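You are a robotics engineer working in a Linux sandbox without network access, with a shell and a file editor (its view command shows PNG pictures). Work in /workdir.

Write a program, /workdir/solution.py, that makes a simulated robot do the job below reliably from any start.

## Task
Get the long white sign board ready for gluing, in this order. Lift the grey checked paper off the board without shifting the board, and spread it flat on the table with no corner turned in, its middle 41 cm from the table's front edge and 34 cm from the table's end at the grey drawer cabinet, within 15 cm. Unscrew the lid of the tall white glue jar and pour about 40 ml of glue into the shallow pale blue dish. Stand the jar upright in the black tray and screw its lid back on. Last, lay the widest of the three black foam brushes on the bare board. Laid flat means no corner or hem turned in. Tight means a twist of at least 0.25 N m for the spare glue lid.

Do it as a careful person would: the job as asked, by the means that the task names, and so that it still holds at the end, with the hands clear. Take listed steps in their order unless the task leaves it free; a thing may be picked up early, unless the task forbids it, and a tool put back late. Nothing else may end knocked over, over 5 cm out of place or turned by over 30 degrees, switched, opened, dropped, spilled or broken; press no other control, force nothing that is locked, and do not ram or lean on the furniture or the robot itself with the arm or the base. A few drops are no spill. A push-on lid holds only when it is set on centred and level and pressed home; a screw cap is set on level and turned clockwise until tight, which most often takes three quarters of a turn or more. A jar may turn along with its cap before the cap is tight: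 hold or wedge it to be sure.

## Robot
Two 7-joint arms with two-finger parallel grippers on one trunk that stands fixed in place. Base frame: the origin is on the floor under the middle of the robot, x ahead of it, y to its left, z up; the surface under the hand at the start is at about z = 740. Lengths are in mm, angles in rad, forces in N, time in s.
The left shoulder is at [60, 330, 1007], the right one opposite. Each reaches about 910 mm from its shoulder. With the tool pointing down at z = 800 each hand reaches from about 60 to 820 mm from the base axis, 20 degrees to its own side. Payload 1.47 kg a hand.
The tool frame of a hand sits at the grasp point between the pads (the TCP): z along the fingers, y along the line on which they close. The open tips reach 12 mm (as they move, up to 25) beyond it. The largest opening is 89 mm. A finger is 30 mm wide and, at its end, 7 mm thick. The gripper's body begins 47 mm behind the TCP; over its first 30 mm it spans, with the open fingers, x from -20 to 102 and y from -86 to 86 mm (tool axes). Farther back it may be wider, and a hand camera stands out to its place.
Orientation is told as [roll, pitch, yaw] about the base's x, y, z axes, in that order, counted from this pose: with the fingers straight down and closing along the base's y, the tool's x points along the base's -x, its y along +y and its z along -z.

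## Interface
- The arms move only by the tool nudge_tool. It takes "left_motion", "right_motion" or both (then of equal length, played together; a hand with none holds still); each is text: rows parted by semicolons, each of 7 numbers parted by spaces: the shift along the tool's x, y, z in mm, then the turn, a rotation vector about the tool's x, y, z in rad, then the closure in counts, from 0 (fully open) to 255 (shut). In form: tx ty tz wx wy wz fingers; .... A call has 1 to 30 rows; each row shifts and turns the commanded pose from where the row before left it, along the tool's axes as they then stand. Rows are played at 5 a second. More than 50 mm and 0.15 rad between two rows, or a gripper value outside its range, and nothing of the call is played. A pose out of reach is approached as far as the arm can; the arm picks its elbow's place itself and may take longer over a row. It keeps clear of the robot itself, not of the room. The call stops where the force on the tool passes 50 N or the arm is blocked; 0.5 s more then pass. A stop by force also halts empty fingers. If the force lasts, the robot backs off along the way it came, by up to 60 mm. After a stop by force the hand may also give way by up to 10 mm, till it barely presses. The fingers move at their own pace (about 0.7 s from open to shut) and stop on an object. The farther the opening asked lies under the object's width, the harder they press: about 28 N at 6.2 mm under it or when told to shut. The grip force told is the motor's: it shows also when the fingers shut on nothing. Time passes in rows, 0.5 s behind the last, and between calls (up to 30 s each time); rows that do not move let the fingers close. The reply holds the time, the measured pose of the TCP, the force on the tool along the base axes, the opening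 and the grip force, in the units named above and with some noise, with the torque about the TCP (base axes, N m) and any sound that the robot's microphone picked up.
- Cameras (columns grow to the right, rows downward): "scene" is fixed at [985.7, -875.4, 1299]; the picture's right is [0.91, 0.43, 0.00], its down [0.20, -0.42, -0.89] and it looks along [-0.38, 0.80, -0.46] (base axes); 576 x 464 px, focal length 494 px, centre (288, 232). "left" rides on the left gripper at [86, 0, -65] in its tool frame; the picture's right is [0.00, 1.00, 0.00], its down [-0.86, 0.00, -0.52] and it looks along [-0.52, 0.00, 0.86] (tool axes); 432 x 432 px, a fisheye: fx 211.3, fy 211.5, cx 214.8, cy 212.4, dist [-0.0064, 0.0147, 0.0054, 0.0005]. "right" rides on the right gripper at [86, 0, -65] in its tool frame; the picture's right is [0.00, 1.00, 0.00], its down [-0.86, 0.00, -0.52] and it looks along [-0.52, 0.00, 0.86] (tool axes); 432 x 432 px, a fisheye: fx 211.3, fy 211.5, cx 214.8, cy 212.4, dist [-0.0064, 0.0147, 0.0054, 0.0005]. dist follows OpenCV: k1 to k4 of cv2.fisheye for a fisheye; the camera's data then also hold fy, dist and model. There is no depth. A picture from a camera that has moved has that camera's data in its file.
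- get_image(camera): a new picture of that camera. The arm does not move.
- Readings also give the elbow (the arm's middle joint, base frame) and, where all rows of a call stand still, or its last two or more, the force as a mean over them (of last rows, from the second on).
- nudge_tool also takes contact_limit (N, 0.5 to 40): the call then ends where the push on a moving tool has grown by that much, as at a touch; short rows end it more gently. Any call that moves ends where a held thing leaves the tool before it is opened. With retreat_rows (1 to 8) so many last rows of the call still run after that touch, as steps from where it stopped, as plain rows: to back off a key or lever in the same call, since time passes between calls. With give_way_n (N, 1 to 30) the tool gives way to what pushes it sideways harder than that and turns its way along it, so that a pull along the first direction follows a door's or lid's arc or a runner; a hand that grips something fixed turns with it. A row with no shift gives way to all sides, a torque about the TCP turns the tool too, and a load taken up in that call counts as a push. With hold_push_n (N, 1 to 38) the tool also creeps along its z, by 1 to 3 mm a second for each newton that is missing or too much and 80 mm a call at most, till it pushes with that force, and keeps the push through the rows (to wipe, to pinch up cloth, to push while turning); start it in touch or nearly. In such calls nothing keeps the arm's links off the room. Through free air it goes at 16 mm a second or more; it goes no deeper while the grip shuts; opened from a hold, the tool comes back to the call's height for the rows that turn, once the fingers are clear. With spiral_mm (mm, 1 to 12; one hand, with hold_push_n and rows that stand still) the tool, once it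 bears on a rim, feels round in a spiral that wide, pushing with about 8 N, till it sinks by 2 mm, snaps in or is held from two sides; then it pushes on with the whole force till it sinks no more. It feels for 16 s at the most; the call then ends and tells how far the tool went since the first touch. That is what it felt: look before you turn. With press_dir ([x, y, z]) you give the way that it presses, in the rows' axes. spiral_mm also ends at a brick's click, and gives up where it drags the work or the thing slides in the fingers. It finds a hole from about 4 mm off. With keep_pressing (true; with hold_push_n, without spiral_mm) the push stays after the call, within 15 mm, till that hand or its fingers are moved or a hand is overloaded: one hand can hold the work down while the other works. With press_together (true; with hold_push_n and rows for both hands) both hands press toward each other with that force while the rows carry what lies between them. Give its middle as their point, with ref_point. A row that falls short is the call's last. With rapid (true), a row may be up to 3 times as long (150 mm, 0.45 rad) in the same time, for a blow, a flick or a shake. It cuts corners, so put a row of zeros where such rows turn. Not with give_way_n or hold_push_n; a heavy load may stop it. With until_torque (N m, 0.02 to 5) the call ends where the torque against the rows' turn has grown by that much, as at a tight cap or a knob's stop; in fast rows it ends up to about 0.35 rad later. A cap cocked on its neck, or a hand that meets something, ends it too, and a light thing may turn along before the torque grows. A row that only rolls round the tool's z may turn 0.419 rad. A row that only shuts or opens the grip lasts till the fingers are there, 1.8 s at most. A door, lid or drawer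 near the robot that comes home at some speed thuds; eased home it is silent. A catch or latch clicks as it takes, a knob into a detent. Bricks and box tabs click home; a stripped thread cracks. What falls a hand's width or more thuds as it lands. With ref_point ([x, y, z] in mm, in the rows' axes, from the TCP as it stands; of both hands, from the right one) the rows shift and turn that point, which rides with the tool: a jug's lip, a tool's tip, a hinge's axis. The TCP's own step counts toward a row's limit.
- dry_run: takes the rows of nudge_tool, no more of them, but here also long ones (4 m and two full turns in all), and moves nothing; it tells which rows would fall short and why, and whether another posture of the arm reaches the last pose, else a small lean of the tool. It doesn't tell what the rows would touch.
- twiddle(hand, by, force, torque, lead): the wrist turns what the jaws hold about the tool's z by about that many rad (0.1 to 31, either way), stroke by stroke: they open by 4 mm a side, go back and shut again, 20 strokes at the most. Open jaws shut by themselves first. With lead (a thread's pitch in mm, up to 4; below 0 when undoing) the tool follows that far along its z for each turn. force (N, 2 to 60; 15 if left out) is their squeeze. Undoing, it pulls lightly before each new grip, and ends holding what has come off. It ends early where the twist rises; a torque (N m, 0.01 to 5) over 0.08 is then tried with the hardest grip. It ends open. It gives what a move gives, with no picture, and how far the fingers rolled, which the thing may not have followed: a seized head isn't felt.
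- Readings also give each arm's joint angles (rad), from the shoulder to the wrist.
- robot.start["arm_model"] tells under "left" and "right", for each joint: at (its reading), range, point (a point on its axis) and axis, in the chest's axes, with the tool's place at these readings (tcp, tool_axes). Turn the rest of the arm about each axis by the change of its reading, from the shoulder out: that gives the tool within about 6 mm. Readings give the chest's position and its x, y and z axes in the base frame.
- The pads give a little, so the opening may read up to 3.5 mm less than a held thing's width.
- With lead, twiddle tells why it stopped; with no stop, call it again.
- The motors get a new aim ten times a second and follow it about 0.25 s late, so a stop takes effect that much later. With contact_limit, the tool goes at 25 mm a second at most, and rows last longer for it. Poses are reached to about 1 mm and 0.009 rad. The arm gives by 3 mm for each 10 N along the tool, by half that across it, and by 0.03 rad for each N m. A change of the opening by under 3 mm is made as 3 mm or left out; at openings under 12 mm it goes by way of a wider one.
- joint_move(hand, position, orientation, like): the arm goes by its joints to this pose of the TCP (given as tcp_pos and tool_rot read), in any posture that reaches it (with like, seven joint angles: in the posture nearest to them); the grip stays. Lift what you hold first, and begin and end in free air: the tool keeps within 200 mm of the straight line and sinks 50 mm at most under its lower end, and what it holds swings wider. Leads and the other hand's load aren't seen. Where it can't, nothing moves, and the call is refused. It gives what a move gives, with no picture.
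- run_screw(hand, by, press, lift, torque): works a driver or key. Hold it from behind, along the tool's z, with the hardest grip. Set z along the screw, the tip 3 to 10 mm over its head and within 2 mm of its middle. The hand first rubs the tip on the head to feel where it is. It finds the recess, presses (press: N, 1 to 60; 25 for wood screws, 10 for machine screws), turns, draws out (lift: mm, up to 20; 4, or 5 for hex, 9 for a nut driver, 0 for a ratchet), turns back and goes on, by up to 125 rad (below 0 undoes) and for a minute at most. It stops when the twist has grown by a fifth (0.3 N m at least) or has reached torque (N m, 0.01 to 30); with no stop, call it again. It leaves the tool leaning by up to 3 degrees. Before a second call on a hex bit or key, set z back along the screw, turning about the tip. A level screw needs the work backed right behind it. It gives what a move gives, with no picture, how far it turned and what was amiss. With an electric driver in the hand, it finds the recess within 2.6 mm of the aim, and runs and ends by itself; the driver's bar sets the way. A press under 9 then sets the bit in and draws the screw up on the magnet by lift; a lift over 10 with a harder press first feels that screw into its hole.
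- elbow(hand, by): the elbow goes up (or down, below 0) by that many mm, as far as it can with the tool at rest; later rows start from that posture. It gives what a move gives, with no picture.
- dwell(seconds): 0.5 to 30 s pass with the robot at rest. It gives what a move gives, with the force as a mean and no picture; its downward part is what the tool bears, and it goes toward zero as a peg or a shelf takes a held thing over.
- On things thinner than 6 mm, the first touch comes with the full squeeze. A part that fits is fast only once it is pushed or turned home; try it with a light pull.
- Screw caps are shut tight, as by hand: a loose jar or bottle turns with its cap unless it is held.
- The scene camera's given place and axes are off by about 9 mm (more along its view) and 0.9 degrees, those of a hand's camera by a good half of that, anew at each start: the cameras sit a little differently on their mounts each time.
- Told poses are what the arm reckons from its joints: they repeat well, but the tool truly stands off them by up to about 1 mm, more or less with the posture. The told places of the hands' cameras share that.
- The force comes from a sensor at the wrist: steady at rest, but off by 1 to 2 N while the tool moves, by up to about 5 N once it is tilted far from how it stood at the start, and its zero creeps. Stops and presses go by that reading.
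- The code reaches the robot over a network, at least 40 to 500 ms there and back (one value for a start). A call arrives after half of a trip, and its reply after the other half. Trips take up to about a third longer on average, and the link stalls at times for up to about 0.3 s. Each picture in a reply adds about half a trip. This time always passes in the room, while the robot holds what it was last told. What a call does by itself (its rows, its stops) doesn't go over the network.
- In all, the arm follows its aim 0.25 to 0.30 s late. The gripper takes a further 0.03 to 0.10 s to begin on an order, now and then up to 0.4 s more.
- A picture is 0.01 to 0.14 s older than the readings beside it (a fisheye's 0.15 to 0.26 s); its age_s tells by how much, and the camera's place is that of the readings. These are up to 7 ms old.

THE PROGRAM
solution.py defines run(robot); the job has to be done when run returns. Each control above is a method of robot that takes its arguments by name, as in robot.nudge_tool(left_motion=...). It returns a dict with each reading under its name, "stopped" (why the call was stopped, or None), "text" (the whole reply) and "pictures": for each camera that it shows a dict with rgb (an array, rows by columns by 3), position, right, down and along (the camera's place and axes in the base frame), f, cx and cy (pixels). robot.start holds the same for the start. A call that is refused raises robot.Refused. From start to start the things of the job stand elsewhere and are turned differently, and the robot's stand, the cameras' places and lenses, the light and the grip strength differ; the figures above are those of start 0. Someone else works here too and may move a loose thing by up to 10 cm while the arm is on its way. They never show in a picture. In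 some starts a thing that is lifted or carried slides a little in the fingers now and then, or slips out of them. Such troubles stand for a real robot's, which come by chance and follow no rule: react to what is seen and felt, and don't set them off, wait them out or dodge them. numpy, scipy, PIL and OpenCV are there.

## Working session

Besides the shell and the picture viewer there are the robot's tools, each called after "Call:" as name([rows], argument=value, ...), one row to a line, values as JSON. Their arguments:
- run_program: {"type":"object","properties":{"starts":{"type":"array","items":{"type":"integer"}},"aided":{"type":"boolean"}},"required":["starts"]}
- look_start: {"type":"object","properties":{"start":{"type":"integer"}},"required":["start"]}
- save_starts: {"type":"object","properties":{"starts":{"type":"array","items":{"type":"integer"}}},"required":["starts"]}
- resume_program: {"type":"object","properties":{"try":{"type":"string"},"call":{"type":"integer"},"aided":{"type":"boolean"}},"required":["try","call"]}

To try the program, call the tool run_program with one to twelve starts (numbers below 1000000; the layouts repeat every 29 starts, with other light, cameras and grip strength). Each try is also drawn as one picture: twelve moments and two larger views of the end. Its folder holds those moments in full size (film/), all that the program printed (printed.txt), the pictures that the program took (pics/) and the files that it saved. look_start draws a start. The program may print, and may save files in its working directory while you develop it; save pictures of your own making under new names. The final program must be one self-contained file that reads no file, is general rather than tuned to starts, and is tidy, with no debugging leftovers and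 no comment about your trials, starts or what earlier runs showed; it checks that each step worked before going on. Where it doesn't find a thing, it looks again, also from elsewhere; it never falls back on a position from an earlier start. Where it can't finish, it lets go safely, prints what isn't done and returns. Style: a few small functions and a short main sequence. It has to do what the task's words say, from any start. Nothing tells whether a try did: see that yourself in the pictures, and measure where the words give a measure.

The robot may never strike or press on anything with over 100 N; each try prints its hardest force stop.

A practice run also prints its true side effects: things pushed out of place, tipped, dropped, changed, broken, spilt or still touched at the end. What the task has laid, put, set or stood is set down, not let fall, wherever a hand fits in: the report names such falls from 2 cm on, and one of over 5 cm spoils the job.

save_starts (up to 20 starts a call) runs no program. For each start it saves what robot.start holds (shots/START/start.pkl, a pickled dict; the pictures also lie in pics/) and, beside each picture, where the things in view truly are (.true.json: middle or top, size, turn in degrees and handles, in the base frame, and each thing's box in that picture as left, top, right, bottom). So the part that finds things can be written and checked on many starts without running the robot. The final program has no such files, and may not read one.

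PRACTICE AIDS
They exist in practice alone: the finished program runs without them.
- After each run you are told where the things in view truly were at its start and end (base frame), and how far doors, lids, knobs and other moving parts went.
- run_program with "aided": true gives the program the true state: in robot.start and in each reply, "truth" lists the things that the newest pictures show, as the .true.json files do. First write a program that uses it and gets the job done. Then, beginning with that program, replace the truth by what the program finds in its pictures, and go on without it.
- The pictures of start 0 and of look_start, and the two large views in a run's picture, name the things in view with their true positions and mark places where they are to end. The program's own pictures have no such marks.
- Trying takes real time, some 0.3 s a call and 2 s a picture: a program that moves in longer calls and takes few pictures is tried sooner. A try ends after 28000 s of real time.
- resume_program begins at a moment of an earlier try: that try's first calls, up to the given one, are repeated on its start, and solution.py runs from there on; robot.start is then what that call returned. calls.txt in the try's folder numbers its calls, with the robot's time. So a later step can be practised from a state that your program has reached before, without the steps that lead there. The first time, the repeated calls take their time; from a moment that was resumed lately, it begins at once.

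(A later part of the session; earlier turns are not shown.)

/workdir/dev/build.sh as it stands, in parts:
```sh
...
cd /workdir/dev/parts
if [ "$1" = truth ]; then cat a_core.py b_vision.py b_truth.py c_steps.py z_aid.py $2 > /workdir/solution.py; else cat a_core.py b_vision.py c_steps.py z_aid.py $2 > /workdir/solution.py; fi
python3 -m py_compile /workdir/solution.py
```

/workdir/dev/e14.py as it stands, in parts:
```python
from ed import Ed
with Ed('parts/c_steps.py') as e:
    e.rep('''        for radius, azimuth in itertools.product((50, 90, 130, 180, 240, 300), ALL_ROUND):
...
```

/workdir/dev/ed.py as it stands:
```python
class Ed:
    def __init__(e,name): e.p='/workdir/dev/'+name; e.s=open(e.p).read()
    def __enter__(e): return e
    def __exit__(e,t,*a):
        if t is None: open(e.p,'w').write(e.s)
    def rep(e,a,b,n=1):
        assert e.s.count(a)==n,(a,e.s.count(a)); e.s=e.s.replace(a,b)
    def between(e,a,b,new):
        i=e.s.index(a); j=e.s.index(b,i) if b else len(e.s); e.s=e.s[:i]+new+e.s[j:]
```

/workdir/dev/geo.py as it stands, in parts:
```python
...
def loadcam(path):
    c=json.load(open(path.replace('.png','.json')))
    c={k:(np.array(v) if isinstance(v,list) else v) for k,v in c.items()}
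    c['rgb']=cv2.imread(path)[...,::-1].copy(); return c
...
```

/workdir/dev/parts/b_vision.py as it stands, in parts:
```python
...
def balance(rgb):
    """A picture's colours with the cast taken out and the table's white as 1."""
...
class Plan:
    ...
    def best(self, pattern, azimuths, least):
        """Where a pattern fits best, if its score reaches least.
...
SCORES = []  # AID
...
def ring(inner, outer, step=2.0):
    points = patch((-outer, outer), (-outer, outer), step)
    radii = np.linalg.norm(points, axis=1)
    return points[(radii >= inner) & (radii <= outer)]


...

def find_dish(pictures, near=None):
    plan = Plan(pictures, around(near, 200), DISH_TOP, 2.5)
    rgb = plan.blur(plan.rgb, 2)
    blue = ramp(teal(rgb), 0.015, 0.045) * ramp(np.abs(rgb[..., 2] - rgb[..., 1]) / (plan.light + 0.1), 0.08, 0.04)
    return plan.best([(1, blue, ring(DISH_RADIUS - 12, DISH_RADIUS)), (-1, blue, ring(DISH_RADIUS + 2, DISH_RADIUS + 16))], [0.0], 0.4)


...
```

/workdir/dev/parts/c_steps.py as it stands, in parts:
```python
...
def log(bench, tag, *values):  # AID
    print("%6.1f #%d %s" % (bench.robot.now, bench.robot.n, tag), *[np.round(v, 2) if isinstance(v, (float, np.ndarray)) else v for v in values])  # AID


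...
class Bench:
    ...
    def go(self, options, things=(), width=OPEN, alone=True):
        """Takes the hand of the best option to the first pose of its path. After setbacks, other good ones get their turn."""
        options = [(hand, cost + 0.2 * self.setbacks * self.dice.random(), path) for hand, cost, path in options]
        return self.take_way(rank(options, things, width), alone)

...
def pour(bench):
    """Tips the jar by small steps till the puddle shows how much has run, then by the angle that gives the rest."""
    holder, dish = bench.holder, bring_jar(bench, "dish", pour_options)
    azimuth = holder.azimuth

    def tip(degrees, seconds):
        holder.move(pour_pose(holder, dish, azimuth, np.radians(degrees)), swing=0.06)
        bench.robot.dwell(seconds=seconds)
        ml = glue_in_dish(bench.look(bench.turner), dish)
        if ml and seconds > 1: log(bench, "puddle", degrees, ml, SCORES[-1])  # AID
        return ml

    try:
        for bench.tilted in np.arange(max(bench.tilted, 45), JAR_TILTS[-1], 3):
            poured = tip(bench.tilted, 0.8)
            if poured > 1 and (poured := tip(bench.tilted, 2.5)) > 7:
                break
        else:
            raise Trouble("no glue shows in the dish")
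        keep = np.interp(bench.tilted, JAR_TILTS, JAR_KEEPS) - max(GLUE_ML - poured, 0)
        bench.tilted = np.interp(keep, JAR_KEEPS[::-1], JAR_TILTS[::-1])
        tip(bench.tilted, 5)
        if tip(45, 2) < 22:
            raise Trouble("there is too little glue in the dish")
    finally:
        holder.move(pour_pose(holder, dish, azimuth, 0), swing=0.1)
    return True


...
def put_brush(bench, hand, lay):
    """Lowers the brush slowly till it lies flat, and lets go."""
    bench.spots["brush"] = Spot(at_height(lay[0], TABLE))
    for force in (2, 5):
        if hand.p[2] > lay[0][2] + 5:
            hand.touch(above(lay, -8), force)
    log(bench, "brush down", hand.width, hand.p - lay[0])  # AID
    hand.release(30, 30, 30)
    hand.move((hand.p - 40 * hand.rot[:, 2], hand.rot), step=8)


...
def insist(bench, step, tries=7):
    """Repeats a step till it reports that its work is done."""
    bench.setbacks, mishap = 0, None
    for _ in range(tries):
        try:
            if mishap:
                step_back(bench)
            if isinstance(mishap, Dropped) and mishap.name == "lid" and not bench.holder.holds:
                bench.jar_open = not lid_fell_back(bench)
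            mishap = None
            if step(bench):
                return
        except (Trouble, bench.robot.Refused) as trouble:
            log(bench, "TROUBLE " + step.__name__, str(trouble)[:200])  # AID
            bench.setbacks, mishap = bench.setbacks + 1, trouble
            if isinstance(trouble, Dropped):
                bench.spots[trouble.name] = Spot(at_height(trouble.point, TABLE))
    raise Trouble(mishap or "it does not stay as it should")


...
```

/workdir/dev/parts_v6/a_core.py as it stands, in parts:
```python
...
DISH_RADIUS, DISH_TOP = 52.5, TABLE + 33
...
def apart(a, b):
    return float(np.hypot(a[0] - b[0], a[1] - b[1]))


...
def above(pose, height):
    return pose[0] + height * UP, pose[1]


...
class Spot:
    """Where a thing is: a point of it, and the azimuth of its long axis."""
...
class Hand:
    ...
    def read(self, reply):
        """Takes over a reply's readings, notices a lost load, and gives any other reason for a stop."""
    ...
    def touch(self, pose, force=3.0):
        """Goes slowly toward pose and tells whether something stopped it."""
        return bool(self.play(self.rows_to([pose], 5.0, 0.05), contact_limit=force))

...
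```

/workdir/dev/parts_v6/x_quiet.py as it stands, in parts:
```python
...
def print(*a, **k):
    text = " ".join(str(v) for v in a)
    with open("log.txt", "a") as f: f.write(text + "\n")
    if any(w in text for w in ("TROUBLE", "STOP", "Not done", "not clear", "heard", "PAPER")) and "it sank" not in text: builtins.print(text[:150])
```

Call:
run_program(starts=[99,70,12], aided=true)

```text
start 99: the program ran to its end; ended at 315 s after 136 calls; force stops 1, the hardest at 50 N; side effects: none; picture: runs/068_start99/film.png
truly, at the start (base frame, mm): long gingham paper middle [816.0, -235.0, 745.0], its own corners [[679.0, -154.0, 745.0], [673.0, -304.0, 745.0], [952.0, -316.0, 745.0], [959.0, -166.0, 745.0]], 100% lying open; left of the table top [635.0, 70.0, 740.0], turned -90.0 degrees; spare glue jar middle [248.0, -442.0, 788.0], turned -40.0 degrees; glue dish middle [480.0, -160.0, 757.0], turned -90.0 degrees; black drip tray top [306.0, -186.0, 743.0], turned -71.0 degrees; wide foam brush middle [352.0, -292.0, 746.0], turned 176.0 degrees; long sign board middle [903.0, -234.0, 742.0], turned -89.0 degrees; spare glue lid middle [248.0, -442.0, 832.0], turned -40.0 degrees; wide foam brush head middle [273.0, -286.0, 747.0]; black drip tray middle [305.0, -186.0, 748.0], turned -71.0 degrees; house-shaped wooden box middle [643.0, -539.0, 758.0], turned -130.0 degrees
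truly, at the end (base frame, mm): long gingham paper middle [816.0, -235.0, 745.0], its own corners [[679.0, -154.0, 745.0], [673.0, -304.0, 745.0], [952.0, -316.0, 745.0], [959.0, -166.0, 745.0]], 100% lying open; left of the table top [635.0, 70.0, 740.0], turned -90.0 degrees; spare glue jar middle [248.0, -442.0, 788.0], turned -40.0 degrees; glue dish middle [480.0, -160.0, 757.0], turned -90.0 degrees; black drip tray top [306.0, -186.0, 743.0], turned -71.0 degrees; wide foam brush middle [353.0, -314.0, 746.0], turned 172.0 degrees; long sign board middle [903.0, -234.0, 742.0], turned -89.0 degrees; wide foam brush head middle [275.0, -303.0, 748.0]; black drip tray middle [305.0, -186.0, 748.0], turned -71.0 degrees; spare glue lid middle [248.0, -442.0, 832.0], turned -40.0 degrees; house-shaped wooden box middle [643.0, -539.0, 758.0], turned -130.0 degrees; red house plaque middle [639.0, -543.0, 749.0], turned -130.0 degrees; black candle holder middle [737.0, -530.0, 799.0], turned -90.0 degrees
at [ 352. -292.  746.] 3.07177948351002
0 z 0.4 2.7 w 10.1 tilts 1 1 1 2 2 [ 364. -320.  748.] moves [-0.  0.  2.] [0. 0. 0.]
0 z -0.5 2.0 w 10.1 tilts 2 2 2 2 2 [ 370. -330.  749.] moves [0. 0. 3.] [0. 0. 0.]
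0 z 0.1 2.5 w 10.1 tilts 1 1 1 3 3 [ 371. -329.  749.] moves [0. 0. 3.] [0. 0. 0.]
0 z 0.4 3.2 w 10.1 tilts 3 3 3 1 1 [ 364. -327.  749.] moves [0. 0. 3.] [0. 0. 0.]
0 z 0.0 2.0 w 10.1 tilts 1 2 1 1 1 [ 375. -317.  748.] moves [0. 0. 2.] [0. 0. 0.]
0 z -0.4 2.4 w 10.1 tilts 2 1 1 2 2 [ 376. -315.  749.] moves [ 1.  -0.1  3. ] [0. 0. 0.]
0 z -0.4 2.8 w 10.1 tilts 1 11 11 2 2 [ 367. -323.  750.] moves [1.1 0.9 4. ] [0. 0. 0.]
0 z 0.0 2.6 w 10.1 tilts 1 1 1 1 1 [ 374. -313.  748.] moves [0. 0. 2.] [0. 0. 0.]
1 z -0.2 -1.0 w 10.1 tilts 1 1 1 2 2 [ 365. -328.  746.] moves [0. 0. 0.] [0. 0. 0.]
1 z -0.2 -0.7 w 10.1 tilts 2 2 2 1 1 [ 372. -317.  746.] moves [0. 0. 0.] [0. 0. 0.]
1 z 0.0 -0.8 w 10.1 tilts 1 1 1 1 1 [ 375. -324.  745.] moves [ 0.  0. -1.] [0. 0. 0.]
1 z -0.1 -0.2 w 10.1 tilts 2 2 2 1 1 [ 362. -314.  746.] moves [0. 0. 0.] [0. 0. 0.]
1 z -0.5 -1.0 w 10.1 tilts 1 1 1 1 1 [ 365. -328.  745.] moves [-0. -0. -1.] [0. 0. 0.]
1 z -0.2 -0.9 w 10.1 tilts 1 0 0 1 1 [ 375. -326.  745.] moves [-0. -0. -1.] [0. 0. 0.]
1 z 0.3 -0.1 w 10.1 tilts 1 1 3 1 1 [ 365. -314.  746.] moves [0. 0. 0.] [0. 0. 0.]
1 z -0.2 -1.2 w 10.1 tilts 1 1 0 2 2 [ 370. -323.  745.] moves [17.6  7.8 -1. ] [0. 0. 0.]

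start 70: the program ran to its end; ended at 173 s after 80 calls; force stops 0; side effects: none; picture: runs/068_start70/film.png
truly, at the start (base frame, mm): long gingham paper middle [816.0, -235.0, 745.0], its own corners [[679.0, -154.0, 745.0], [673.0, -304.0, 745.0], [952.0, -316.0, 745.0], [959.0, -166.0, 745.0]], 100% lying open; left of the table top [635.0, 70.0, 740.0], turned -90.0 degrees; spare glue jar middle [248.0, -442.0, 788.0], turned -40.0 degrees; glue dish middle [480.0, -160.0, 757.0], turned -90.0 degrees; black drip tray top [306.0, -186.0, 743.0], turned -71.0 degrees; wide foam brush middle [352.0, -292.0, 746.0], turned 176.0 degrees; long sign board middle [903.0, -234.0, 742.0], turned -89.0 degrees; spare glue lid middle [248.0, -442.0, 832.0], turned -40.0 degrees; wide foam brush head middle [273.0, -286.0, 747.0]; black drip tray middle [305.0, -186.0, 748.0], turned -71.0 degrees; house-shaped wooden box middle [643.0, -539.0, 758.0], turned -130.0 degrees; red house plaque middle [639.0, -543.0, 749.0], turned -130.0 degrees
truly, at the end (base frame, mm): long gingham paper middle [816.0, -235.0, 745.0], its own corners [[679.0, -154.0, 745.0], [673.0, -304.0, 745.0], [952.0, -316.0, 745.0], [959.0, -166.0, 745.0]], 100% lying open; left of the table top [635.0, 70.0, 740.0], turned -90.0 degrees; spare glue jar middle [248.0, -442.0, 788.0], turned -40.0 degrees; glue dish middle [480.0, -160.0, 757.0], turned -90.0 degrees; black drip tray top [306.0, -186.0, 743.0], turned -71.0 degrees; wide foam brush middle [370.0, -321.0, 746.0], turned 177.0 degrees; long sign board middle [903.0, -234.0, 742.0], turned -89.0 degrees; wide foam brush head middle [291.0, -317.0, 747.0]; black drip tray middle [305.0, -186.0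, 748.0], turned -71.0 degrees; spare glue lid middle [248.0, -442.0, 832.0], turned -40.0 degrees; house-shaped wooden box middle [643.0, -539.0, 758.0], turned -130.0 degrees; red house plaque middle [639.0, -543.0, 749.0], turned -130.0 degrees; black candle holder middle [737.0, -530.0, 799.0], turned -90.0 degrees
at [ 352. -292.  746.] 3.07177948351002
0 z 0.5 3.1 w 10.0 tilts 1 1 1 1 1 [ 367. -325.  749.] moves [1.1 0.9 3. ] [0. 0. 0.]
0 z -0.6 2.8 w 10.0 tilts 1 1 1 1 1 [ 369. -327.  749.] moves [-0.1 -1.   3. ] [0. 0. 0.]
0 z -0.3 3.0 w 10.0 tilts 1 1 2 1 1 [ 369. -325.  750.] moves [-0.  0.  4.] [0. 0. 0.]
0 z -0.3 3.1 w 10.0 tilts 1 2 1 1 1 [ 373. -329.  750.] moves [0. 0. 4.] [0. 0. 0.]
0 z 0.3 3.3 w 10.0 tilts 1 1 2 1 1 [ 374. -326.  749.] moves [1.1 0.9 3. ] [0. 0. 0.]
0 z -0.1 3.3 w 10.0 tilts 2 2 2 2 2 [ 365. -314.  750.] moves [ 1.  -0.1  4. ] [0. 0. 0.]
0 z -0.6 2.7 w 10.0 tilts 1 1 1 2 2 [ 374. -327.  750.] moves [0. 0. 4.] [0. 0. 0.]
0 z -0.6 3.1 w 10.0 tilts 1 1 1 1 1 [ 371. -313.  750.] moves [ 0. -0.  4.] [0. 0. 0.]
1 z -0.4 -1.0 w 10.0 tilts 0 0 0 179 179 [ 368. -326.  745.] moves [-1.6  5.1 -1. ] [0. 0. 0.]

start 12: the program ran to its end; ended at 320 s after 136 calls; force stops 0; side effects: none; picture: runs/068_start12/film.png
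truly, at the start (base frame, mm): long gingham paper middle [816.0, -235.0, 745.0], its own corners [[679.0, -154.0, 745.0], [673.0, -304.0, 745.0], [952.0, -316.0, 745.0], [959.0, -166.0, 745.0]], 100% lying open; left of the table top [635.0, 70.0, 740.0], turned -90.0 degrees; spare glue jar middle [248.0, -442.0, 788.0], turned -40.0 degrees; glue dish middle [480.0, -160.0, 757.0], turned -90.0 degrees; black drip tray top [306.0, -186.0, 743.0], turned -71.0 degrees; wide foam brush middle [352.0, -292.0, 746.0], turned 176.0 degrees; long sign board middle [903.0, -234.0, 742.0], turned -89.0 degrees; black drip tray middle [305.0, -187.0, 748.0], turned -71.0 degrees; spare glue lid middle [248.0, -442.0, 832.0], turned -40.0 degrees; wide foam brush head middle [273.0, -286.0, 747.0]; house-shaped wooden box middle [643.0, -539.0, 758.0], turned -130.0 degrees; red house plaque middle [639.0, -543.0, 749.0], turned -130.0 degrees; black candle holder middle [737.0, -530.0, 799.0], turned -90.0 degrees; masking tape roll middle [818.0, -512.0, 849.0], turned -55.0 degrees
truly, at the end (base frame, mm): long gingham paper middle [816.0, -235.0, 745.0], its own corners [[679.0, -154.0, 745.0], [673.0, -304.0, 745.0], [952.0, -316.0, 745.0], [959.0, -166.0, 745.0]], 100% lying open; left of the table top [635.0, 70.0, 740.0], turned -90.0 degrees; spare glue jar middle [248.0, -442.0, 788.0], turned -40.0 degrees; glue dish middle [480.0, -160.0, 757.0], turned -90.0 degrees; black drip tray top [306.0, -186.0, 743.0], turned -71.0 degrees; wide foam brush middle [362.0, -321.0, 746.0], turned 174.0 degrees; long sign board middle [903.0, -234.0, 742.0], turned -89.0 degrees; wide foam brush head middle [284.0, -313.0, 747.0]; black drip tray middle [305.0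, -187.0, 748.0], turned -71.0 degrees; spare glue lid middle [248.0, -442.0, 832.0], turned -40.0 degrees; house-shaped wooden box middle [643.0, -539.0, 758.0], turned -130.0 degrees; red house plaque middle [639.0, -543.0, 749.0], turned -130.0 degrees; black candle holder middle [737.0, -530.0, 799.0], turned -90.0 degrees
at [ 352. -292.  746.] 3.07177948351002
0 z -0.5 3.1 w 10.0 tilts 1 1 1 1 1 [ 362. -324.  749.] moves [-0. -0.  3.] [0. 0. 0.]
0 z -0.4 2.7 w 10.0 tilts 6 6 5 1 1 [ 369. -319.  750.] moves [0. 0. 4.] [0. 0. 0.]
0 z -0.4 3.5 w 10.0 tilts 1 1 1 1 1 [ 366. -323.  750.] moves [ 1.  -0.1  4. ] [0. 0. 0.]
0 z 0.2 3.7 w 10.0 tilts 2 2 2 1 1 [ 362. -326.  750.] moves [-0.  0.  4.] [0. 0. 0.]
0 z 0.0 2.5 w 10.0 tilts 2 2 2 1 1 [ 365. -328.  749.] moves [0. 0. 3.] [0. 0. 0.]
0 z 0.2 3.1 w 10.0 tilts 1 8 9 1 1 [ 378. -317.  750.] moves [ 0. -0.  4.] [0. 0. 0.]
0 z 0.0 2.7 w 10.0 tilts 1 1 1 1 1 [ 375. -321.  749.] moves [-0.  0.  3.] [0. 0. 0.]
0 z -0.1 2.4 w 10.0 tilts 1 1 1 1 1 [ 375. -326.  749.] moves [ 0. -0.  3.] [0. 0. 0.]
1 z 0.1 -1.3 w 10.0 tilts 1 11 10 1 1 [ 374. -316.  746.] moves [0. 0. 0.] [0. 0. 0.]
1 z 0.2 -1.1 w 10.0 tilts 1 1 1 1 1 [ 374. -324.  745.] moves [ 1.1  0.9 -1. ] [0. 0. 0.]
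1 z -0.1 -0.6 w 10.0 tilts 1 1 1 1 1 [ 365. -327.  746.] moves [0. 0. 0.] [0. 0. 0.]
1 z 0.8 0.6 w 10.0 tilts 4 4 5 1 1 [ 364. -327.  746.] moves [ 1.  -0.1 -0. ] [0. 0. 0.]
1 z 0.3 -0.3 w 10.0 tilts 1 1 2 1 1 [ 374. -313.  746.] moves [0. 0. 0.] [0. 0. 0.]
1 z 0.1 -0.2 w 10.0 tilts 1 1 0 1 1 [ 374. -324.  746.] moves [0. 0. 0.] [0. 0. 0.]
1 z 0.3 -0.3 w 10.0 tilts 1 1 0 1 1 [ 368. -326.  745.] moves [ 0.  0. -1.] [0. 0. 0.]
1 z 0.4 -0.2 w 10.0 tilts 1 1 1 1 1 [ 362. -321.  746.] moves [0. 0. 0.] [0. 0. 0.]
```

```bash
cd /workdir/dev; cat > t26.py <<'EOF'
import sys,glob,re,json,numpy as np
sys.path.insert(0,'/workdir/dev')
from geo import loadcam
src=open('parts/a_core.py').read()+open('parts/b_vision.py').read()
exec(src)
rng=np.random.default_rng(0)
for run in sorted(glob.glob('/workdir/runs/067_*'))+sorted(glob.glob('/workdir/runs/066_*')):
    fs=sorted(f for f in glob.glob(run+'/pics/*.png') if 'scene' not in f)
    pics=[]
    for f in fs[2:8]:
        c=loadcam(f); c['rgb']=balance(c['rgb']); c['in_front']=[]; pics.append(c)
    d=find_dish(pics)
    if d is None: print(run,'none'); continue
    fp=[]
    for f in fs[8:70:2]:
        c=loadcam(f); c['rgb']=balance(c['rgb']); c['in_front']=[]
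        for k in range(3):
            p=np.array([rng.uniform(250,700),rng.uniform(-500,400),740.])
            if np.abs(p-d.point).max()<275: continue
            find_dish([c],Spot(p)); fp.append(SCORES[-1])
    print(run[-12:],d.point.round(),np.sort(fp)[-4:].round(2),len(fp))
EOF
timeout 280 python3 t26.py
```

```text
/067_start67 [543. -59. 740.] [0.32 0.32 0.37 0.38] 26
/067_start87 [481. -59. 740.] [0.01 0.01 0.01 0.3 ] 21
/067_start88 [ 479. -105.  740.] [0.32 0.32 0.32 0.33] 20
/067_start90 [ 479. -164.  740.] [0.11 0.14 0.26 0.26] 15
/067_start91 [484. -62. 740.] [0.21 0.32 0.32 0.32] 19
/067_start92 [ 525. -111.  740.] [-0.   -0.   -0.    0.06] 15
/067_start96 [532. -56. 740.] [0.16 0.19 0.29 0.49] 25
/067_start99 [ 477. -158.  740.] [0.29 0.29 0.29 0.43] 41
/066_start38 [534. -61. 740.] [0.27 0.27 0.27 0.29] 23
/066_start59 [ 480. -109.  740.] [0.24 0.32 0.33 0.36] 22
/066_start67 [538. -58. 740.] [0.17 0.28 0.32 0.32] 36
/066_start70 [ 476. -164.  740.] [0.   0.07 0.29 0.29] 27
```

```bash
cd /workdir/dev; cp -r parts parts_v7; cat > e15.py <<'EOF'
from ed import Ed
with Ed('parts/b_vision.py') as e:
    e.rep('''def find_dish(pictures, near=None):
''','''def find_dish(pictures, near=None):
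    """The dish's blue rim. Less of it will do where it was last seen, since glue and jar may hide much of it."""
''')
    e.rep('''    return plan.best([(1, blue, ring(DISH_RADIUS - 12, DISH_RADIUS)), (-1, blue, ring(DISH_RADIUS + 2, DISH_RADIUS + 16))], [0.0], 0.4)
''','''    pattern = [(1, blue, ring(DISH_RADIUS - 12, DISH_RADIUS)), (-1, blue, ring(DISH_RADIUS + 2, DISH_RADIUS + 16))]
    faint = near and plan.best(pattern, [0.0], 0.16)
    return faint if faint and apart(faint.point, near.point) < 15 else plan.best(pattern, [0.0], 0.4)
''')
with Ed('parts/c_steps.py') as e:
    e.rep("if tip(45, 2) < 22:","if tip(45, 2) < 15:")
    e.rep('''    """Lowers the brush slowly till it lies flat, and lets go."""''','''    """Lowers the brush slowly till it is level and all but lies, and lets go without pressing on its foam."""''')
    e.rep('''        if hand.p[2] > lay[0][2] + 5:
            hand.touch(above(lay, -8), force)''','''        if hand.p[2] > lay[0][2] + 8:
            hand.touch(above(lay, 3), force)''')
EOF
PYTHONPATH=. python3 e15.py; cat > t27.py <<'EOF'
import sys,glob,re,json,numpy as np
sys.path.insert(0,'/workdir/dev')
from geo import loadcam
exec(open('parts/a_core.py').read()+open('parts/b_vision.py').read())
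for n in (106,142,146,149,158,162,166,191,195,199,224,228,231,256):
    c=loadcam('/workdir/runs/067_start96/pics/%d_left.png'%n); c['rgb']=balance(c['rgb']); c['in_front']=[]
    s=find_dish([c],Spot(np.array([534.,-60,740]))); print(n, s and s.point.round(), round(SCORES[-1],2))
EOF
python3 t27.py; cat fk.sh; grep -n "glue dish" /workdir/runs/067_start96/*.txt | head -3 | cut -c1-200
```

```text
106 [524. -73. 740.] 0.54
142 [525. -72. 740.] 0.78
146 [524. -70. 740.] 0.47
149 [524. -70. 740.] 0.46
158 [ 526. -202.  740.] 0.5
162 [534. -71. 740.] 0.22
166 [535. -49. 740.] 0.27
191 [ 529. -208.  740.] 0.49
195 [534. -71. 740.] 0.24
199 None 0.29
224 None 0.23
228 [536. -69. 740.] 0.23
231 [535. -49. 740.] 0.27
256 [ 525. -203.  740.] 0.5
#!/bin/bash
cd /workdir/dev; export OMP_NUM_THREADS=1
(python3 fake.py $1 $(seq 0 14) > /tmp/f0.txt 2>&1 & python3 fake.py $1 $(seq 15 28) > /tmp/f1.txt 2>&1; wait); cat /tmp/f0.txt /tmp/f1.txt | cut -c1-${2:-220}
```

```bash
cd /workdir/dev; cat > e16.py <<'EOF'
from ed import Ed
with Ed('parts/c_steps.py') as e:
    e.rep('''            log(bench, "TROUBLE " + step.__name__, str(trouble)[:200])  # AID
''','''            log(bench, "TROUBLE " + step.__name__, str(trouble)[:200])  # AID
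            print("Setback: %s" % trouble)
''')
EOF
PYTHONPATH=. python3 e16.py
cat > final.py <<'EOF'
import re,ast,collections,builtins
src=''.join(open('/workdir/dev/parts/%s.py'%n).read() for n in ('a_core','b_vision','c_steps'))
src=''.join(l for l in src.splitlines(True) if not l.rstrip().endswith('# AID'))
src=re.sub(r'\n{4,}','\n\n\n',src)
src=re.sub(r'(# -{20,} [^\n]*\n)\n\n+',r'\1\n',src)
open('/workdir/solution.py','w').write(src)
tree=ast.parse(src)
loads=collections.Counter(n.id for n in ast.walk(tree) if isinstance(n,ast.Name) and isinstance(n.ctx,ast.Load))
attrs=collections.Counter(n.attr for n in ast.walk(tree) if isinstance(n,ast.Attribute) and isinstance(n.ctx,ast.Load))
top=set()
for n in tree.body:
    if isinstance(n,(ast.FunctionDef,ast.ClassDef)): top.add(n.name)
    elif isinstance(n,ast.Assign): top|={m.id for t in n.targets for m in ast.walk(t) if isinstance(m,ast.Name)}
    elif isinstance(n,(ast.Import,ast.ImportFrom)): top|={a.asname or a.name for a in n.names}
print('unused top',[t for t in top if not loads[t]])
print('unused attrs',{n.attr for n in ast.walk(tree) if isinstance(n,ast.Attribute) and isinstance(n.ctx,ast.Store) and not attrs[n.attr]})
for c in tree.body:
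    fs=[c] if isinstance(c,ast.FunctionDef) else [f for f in c.body if isinstance(f,ast.FunctionDef)] if isinstance(c,ast.ClassDef) else []
    for f in fs:
        if f is not c and not f.name.startswith('__') and not attrs[f.name]: print('unused method',f.name)
        st={n.id for n in ast.walk(f) if isinstance(n,ast.Name) and isinstance(n.ctx,ast.Store)}|{a.arg for n in ast.walk(f) if isinstance(n,ast.arguments) for a in n.args+[x for x in (n.vararg,n.kwarg) if x]}|{n.name for n in ast.walk(f) if isinstance(n,(ast.FunctionDef,ast.ExceptHandler)) and n is not f}
        ld={n.id for n in ast.walk(f) if isinstance(n,ast.Name) and isinstance(n.ctx,ast.Load)}
        if st-ld-{'_','self',None}: print('unused local',f.name,st-ld-{'_','self',None})
        if ld-st-top-set(dir(builtins)): print('UNDEFINED',f.name,ld-st-top-set(dir(builtins)))
print(len(src.splitlines()),'lines; longest',max(map(len,src.splitlines())), [w for w in ('AID','truth','log(','SCORES','open(') if w in src])
EOF
bash build.sh dev; KEYS="TROUBLE,Not done,not clear" bash fk.sh 3 150 | tail -60; python3 final.py
```

```text
0 | t577 calls 253 cpu8 gap12 | ('right', None, array([ 591., -336.,  763.])) | TROUBLE open_jar the lid slipped out of the fingers | TROUBLE screw_on
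1 | t386 calls 177 cpu6 gap89 |  | TROUBLE open_jar the jar is not where it was | TROUBLE pour the dish has been moved
2 | t483 calls 219 cpu13 gap90 |  | TROUBLE pour the dish has been moved | TROUBLE stand_jar the tray has been moved | TROUBLE screw_on the lid slippe
3 | t511 calls 229 cpu8 gap92 |  | TROUBLE open_jar the jar is not where it was | TROUBLE open_jar the lid slipped out of the fingers | TROUBLE pour t
4 | t469 calls 214 cpu7 gap40 |  | TROUBLE open_jar the lid slipped out of the fingers | TROUBLE pour the dish has been moved | TROUBLE stand_jar the 
5 | t377 calls 176 cpu5 gap99 |  | TROUBLE pour the dish has been moved | TROUBLE stand_jar the tray has been moved
6 | t383 calls 173 cpu6 gap39 | ('right', None, array([459., -57., 799.])) | TROUBLE open_jar the jar is not where it was | TROUBLE pour the dish has 
7 | t351 calls 162 cpu5 gap82 | 
8 | t592 calls 253 cpu9 gap72 |  | TROUBLE stand_jar the tray has been moved | TROUBLE screw_on the lid slipped out of the fingers | TROUBLE screw_on 
9 | t417 calls 193 cpu7 gap26 | ('right', None, array([ 506., -193.,  799.])) | TROUBLE open_jar the jar is not where it was | TROUBLE pour the dish h
10 | t368 calls 168 cpu5 gap99 |  | TROUBLE pour the dish has been moved
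11 | t398 calls 179 cpu6 gap23 | ('right', None, array([ 521., -359.,  763.])) | TROUBLE open_jar the jar is not where it was | TROUBLE pour the dish 
12 | t371 calls 169 cpu5 gap99 |  | TROUBLE pour the dish has been moved
13 | t375 calls 171 cpu4 gap10 | ('right', None, array([ 507., -406.,  763.])) | TROUBLE stand_jar the tray has been moved
14 | t372 calls 169 cpu5 gap99 |  | TROUBLE pour the dish has been moved
15 | t356 calls 162 cpu5 gap99 | 
16 | t357 calls 163 cpu5 gap97 | 
17 | t371 calls 169 cpu5 gap86 |  | TROUBLE stand_jar the tray has been moved
18 | t374 calls 170 cpu5 gap27 | ('right', 'lid', array([ 531., -370.,  763.])) | TROUBLE stand_jar the tray has been moved
19 | t367 calls 169 cpu5 gap99 |  | TROUBLE open_jar the jar is not where it was
20 | t485 calls 217 cpu6 gap81 |  | TROUBLE open_jar the lid slipped out of the fingers | TROUBLE stand_jar the tray has been moved | TROUBLE screw_on
21 | t505 calls 229 cpu8 gap27 | ('right', None, array([ 515., -359.,  763.])) | TROUBLE stand_jar the tray has been moved | TROUBLE screw_on the lid 
22 | t445 calls 198 cpu7 gap13 | ('right', None, array([ 548., -349.,  763.])) | TROUBLE open_jar the jar is not where it was | TROUBLE stand_jar the 
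23 | t450 calls 203 cpu7 gap37 | ('right', None, array([ 704., -281.,  764.])) | TROUBLE open_jar the jar is not where it was | TROUBLE pour the dish 
24 | t394 calls 179 cpu6 gap96 |  | TROUBLE open_jar the jar is not where it was | TROUBLE pour the dish has been moved | TROUBLE stand_jar the tray h
25 | t366 calls 168 cpu6 gap82 |  | TROUBLE open_jar the jar is not where it was
26 | t598 calls 266 cpu9 gap99 |  | TROUBLE open_jar the jar is not where it was | TROUBLE open_jar the lid slipped out of the fingers | TROUBLE screw
27 | t441 calls 197 cpu6 gap21 | ('right', 'lid', array([ 653., -256.,  777.])) | TROUBLE pour the dish has been moved | TROUBLE screw_on the lid slip
28 | t368 calls 168 cpu5 gap85 |  | TROUBLE pour the dish has been moved
unused top ['run']
unused attrs set()
UNDEFINED move {'swing', 'within', 'step'}
unused local find_corner {'near'}
1434 lines; longest 153 []
```

```bash
cd /workdir; grep -c "Not done\|not clear\|Traceback" /tmp/f0.txt /tmp/f1.txt; grep -n "print" solution.py; cp solution.py dev/final_a.py
```

```text
/tmp/f0.txt:1
/tmp/f1.txt:0
1404:            print("Setback: %s" % trouble)
1418:            print("The %s hand is not clear: %s" % (hand.side, trouble))
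1432:            print("Not done (%s): %s." % (trouble, ", ".join(words for _, words in STEPS[index:])))
```

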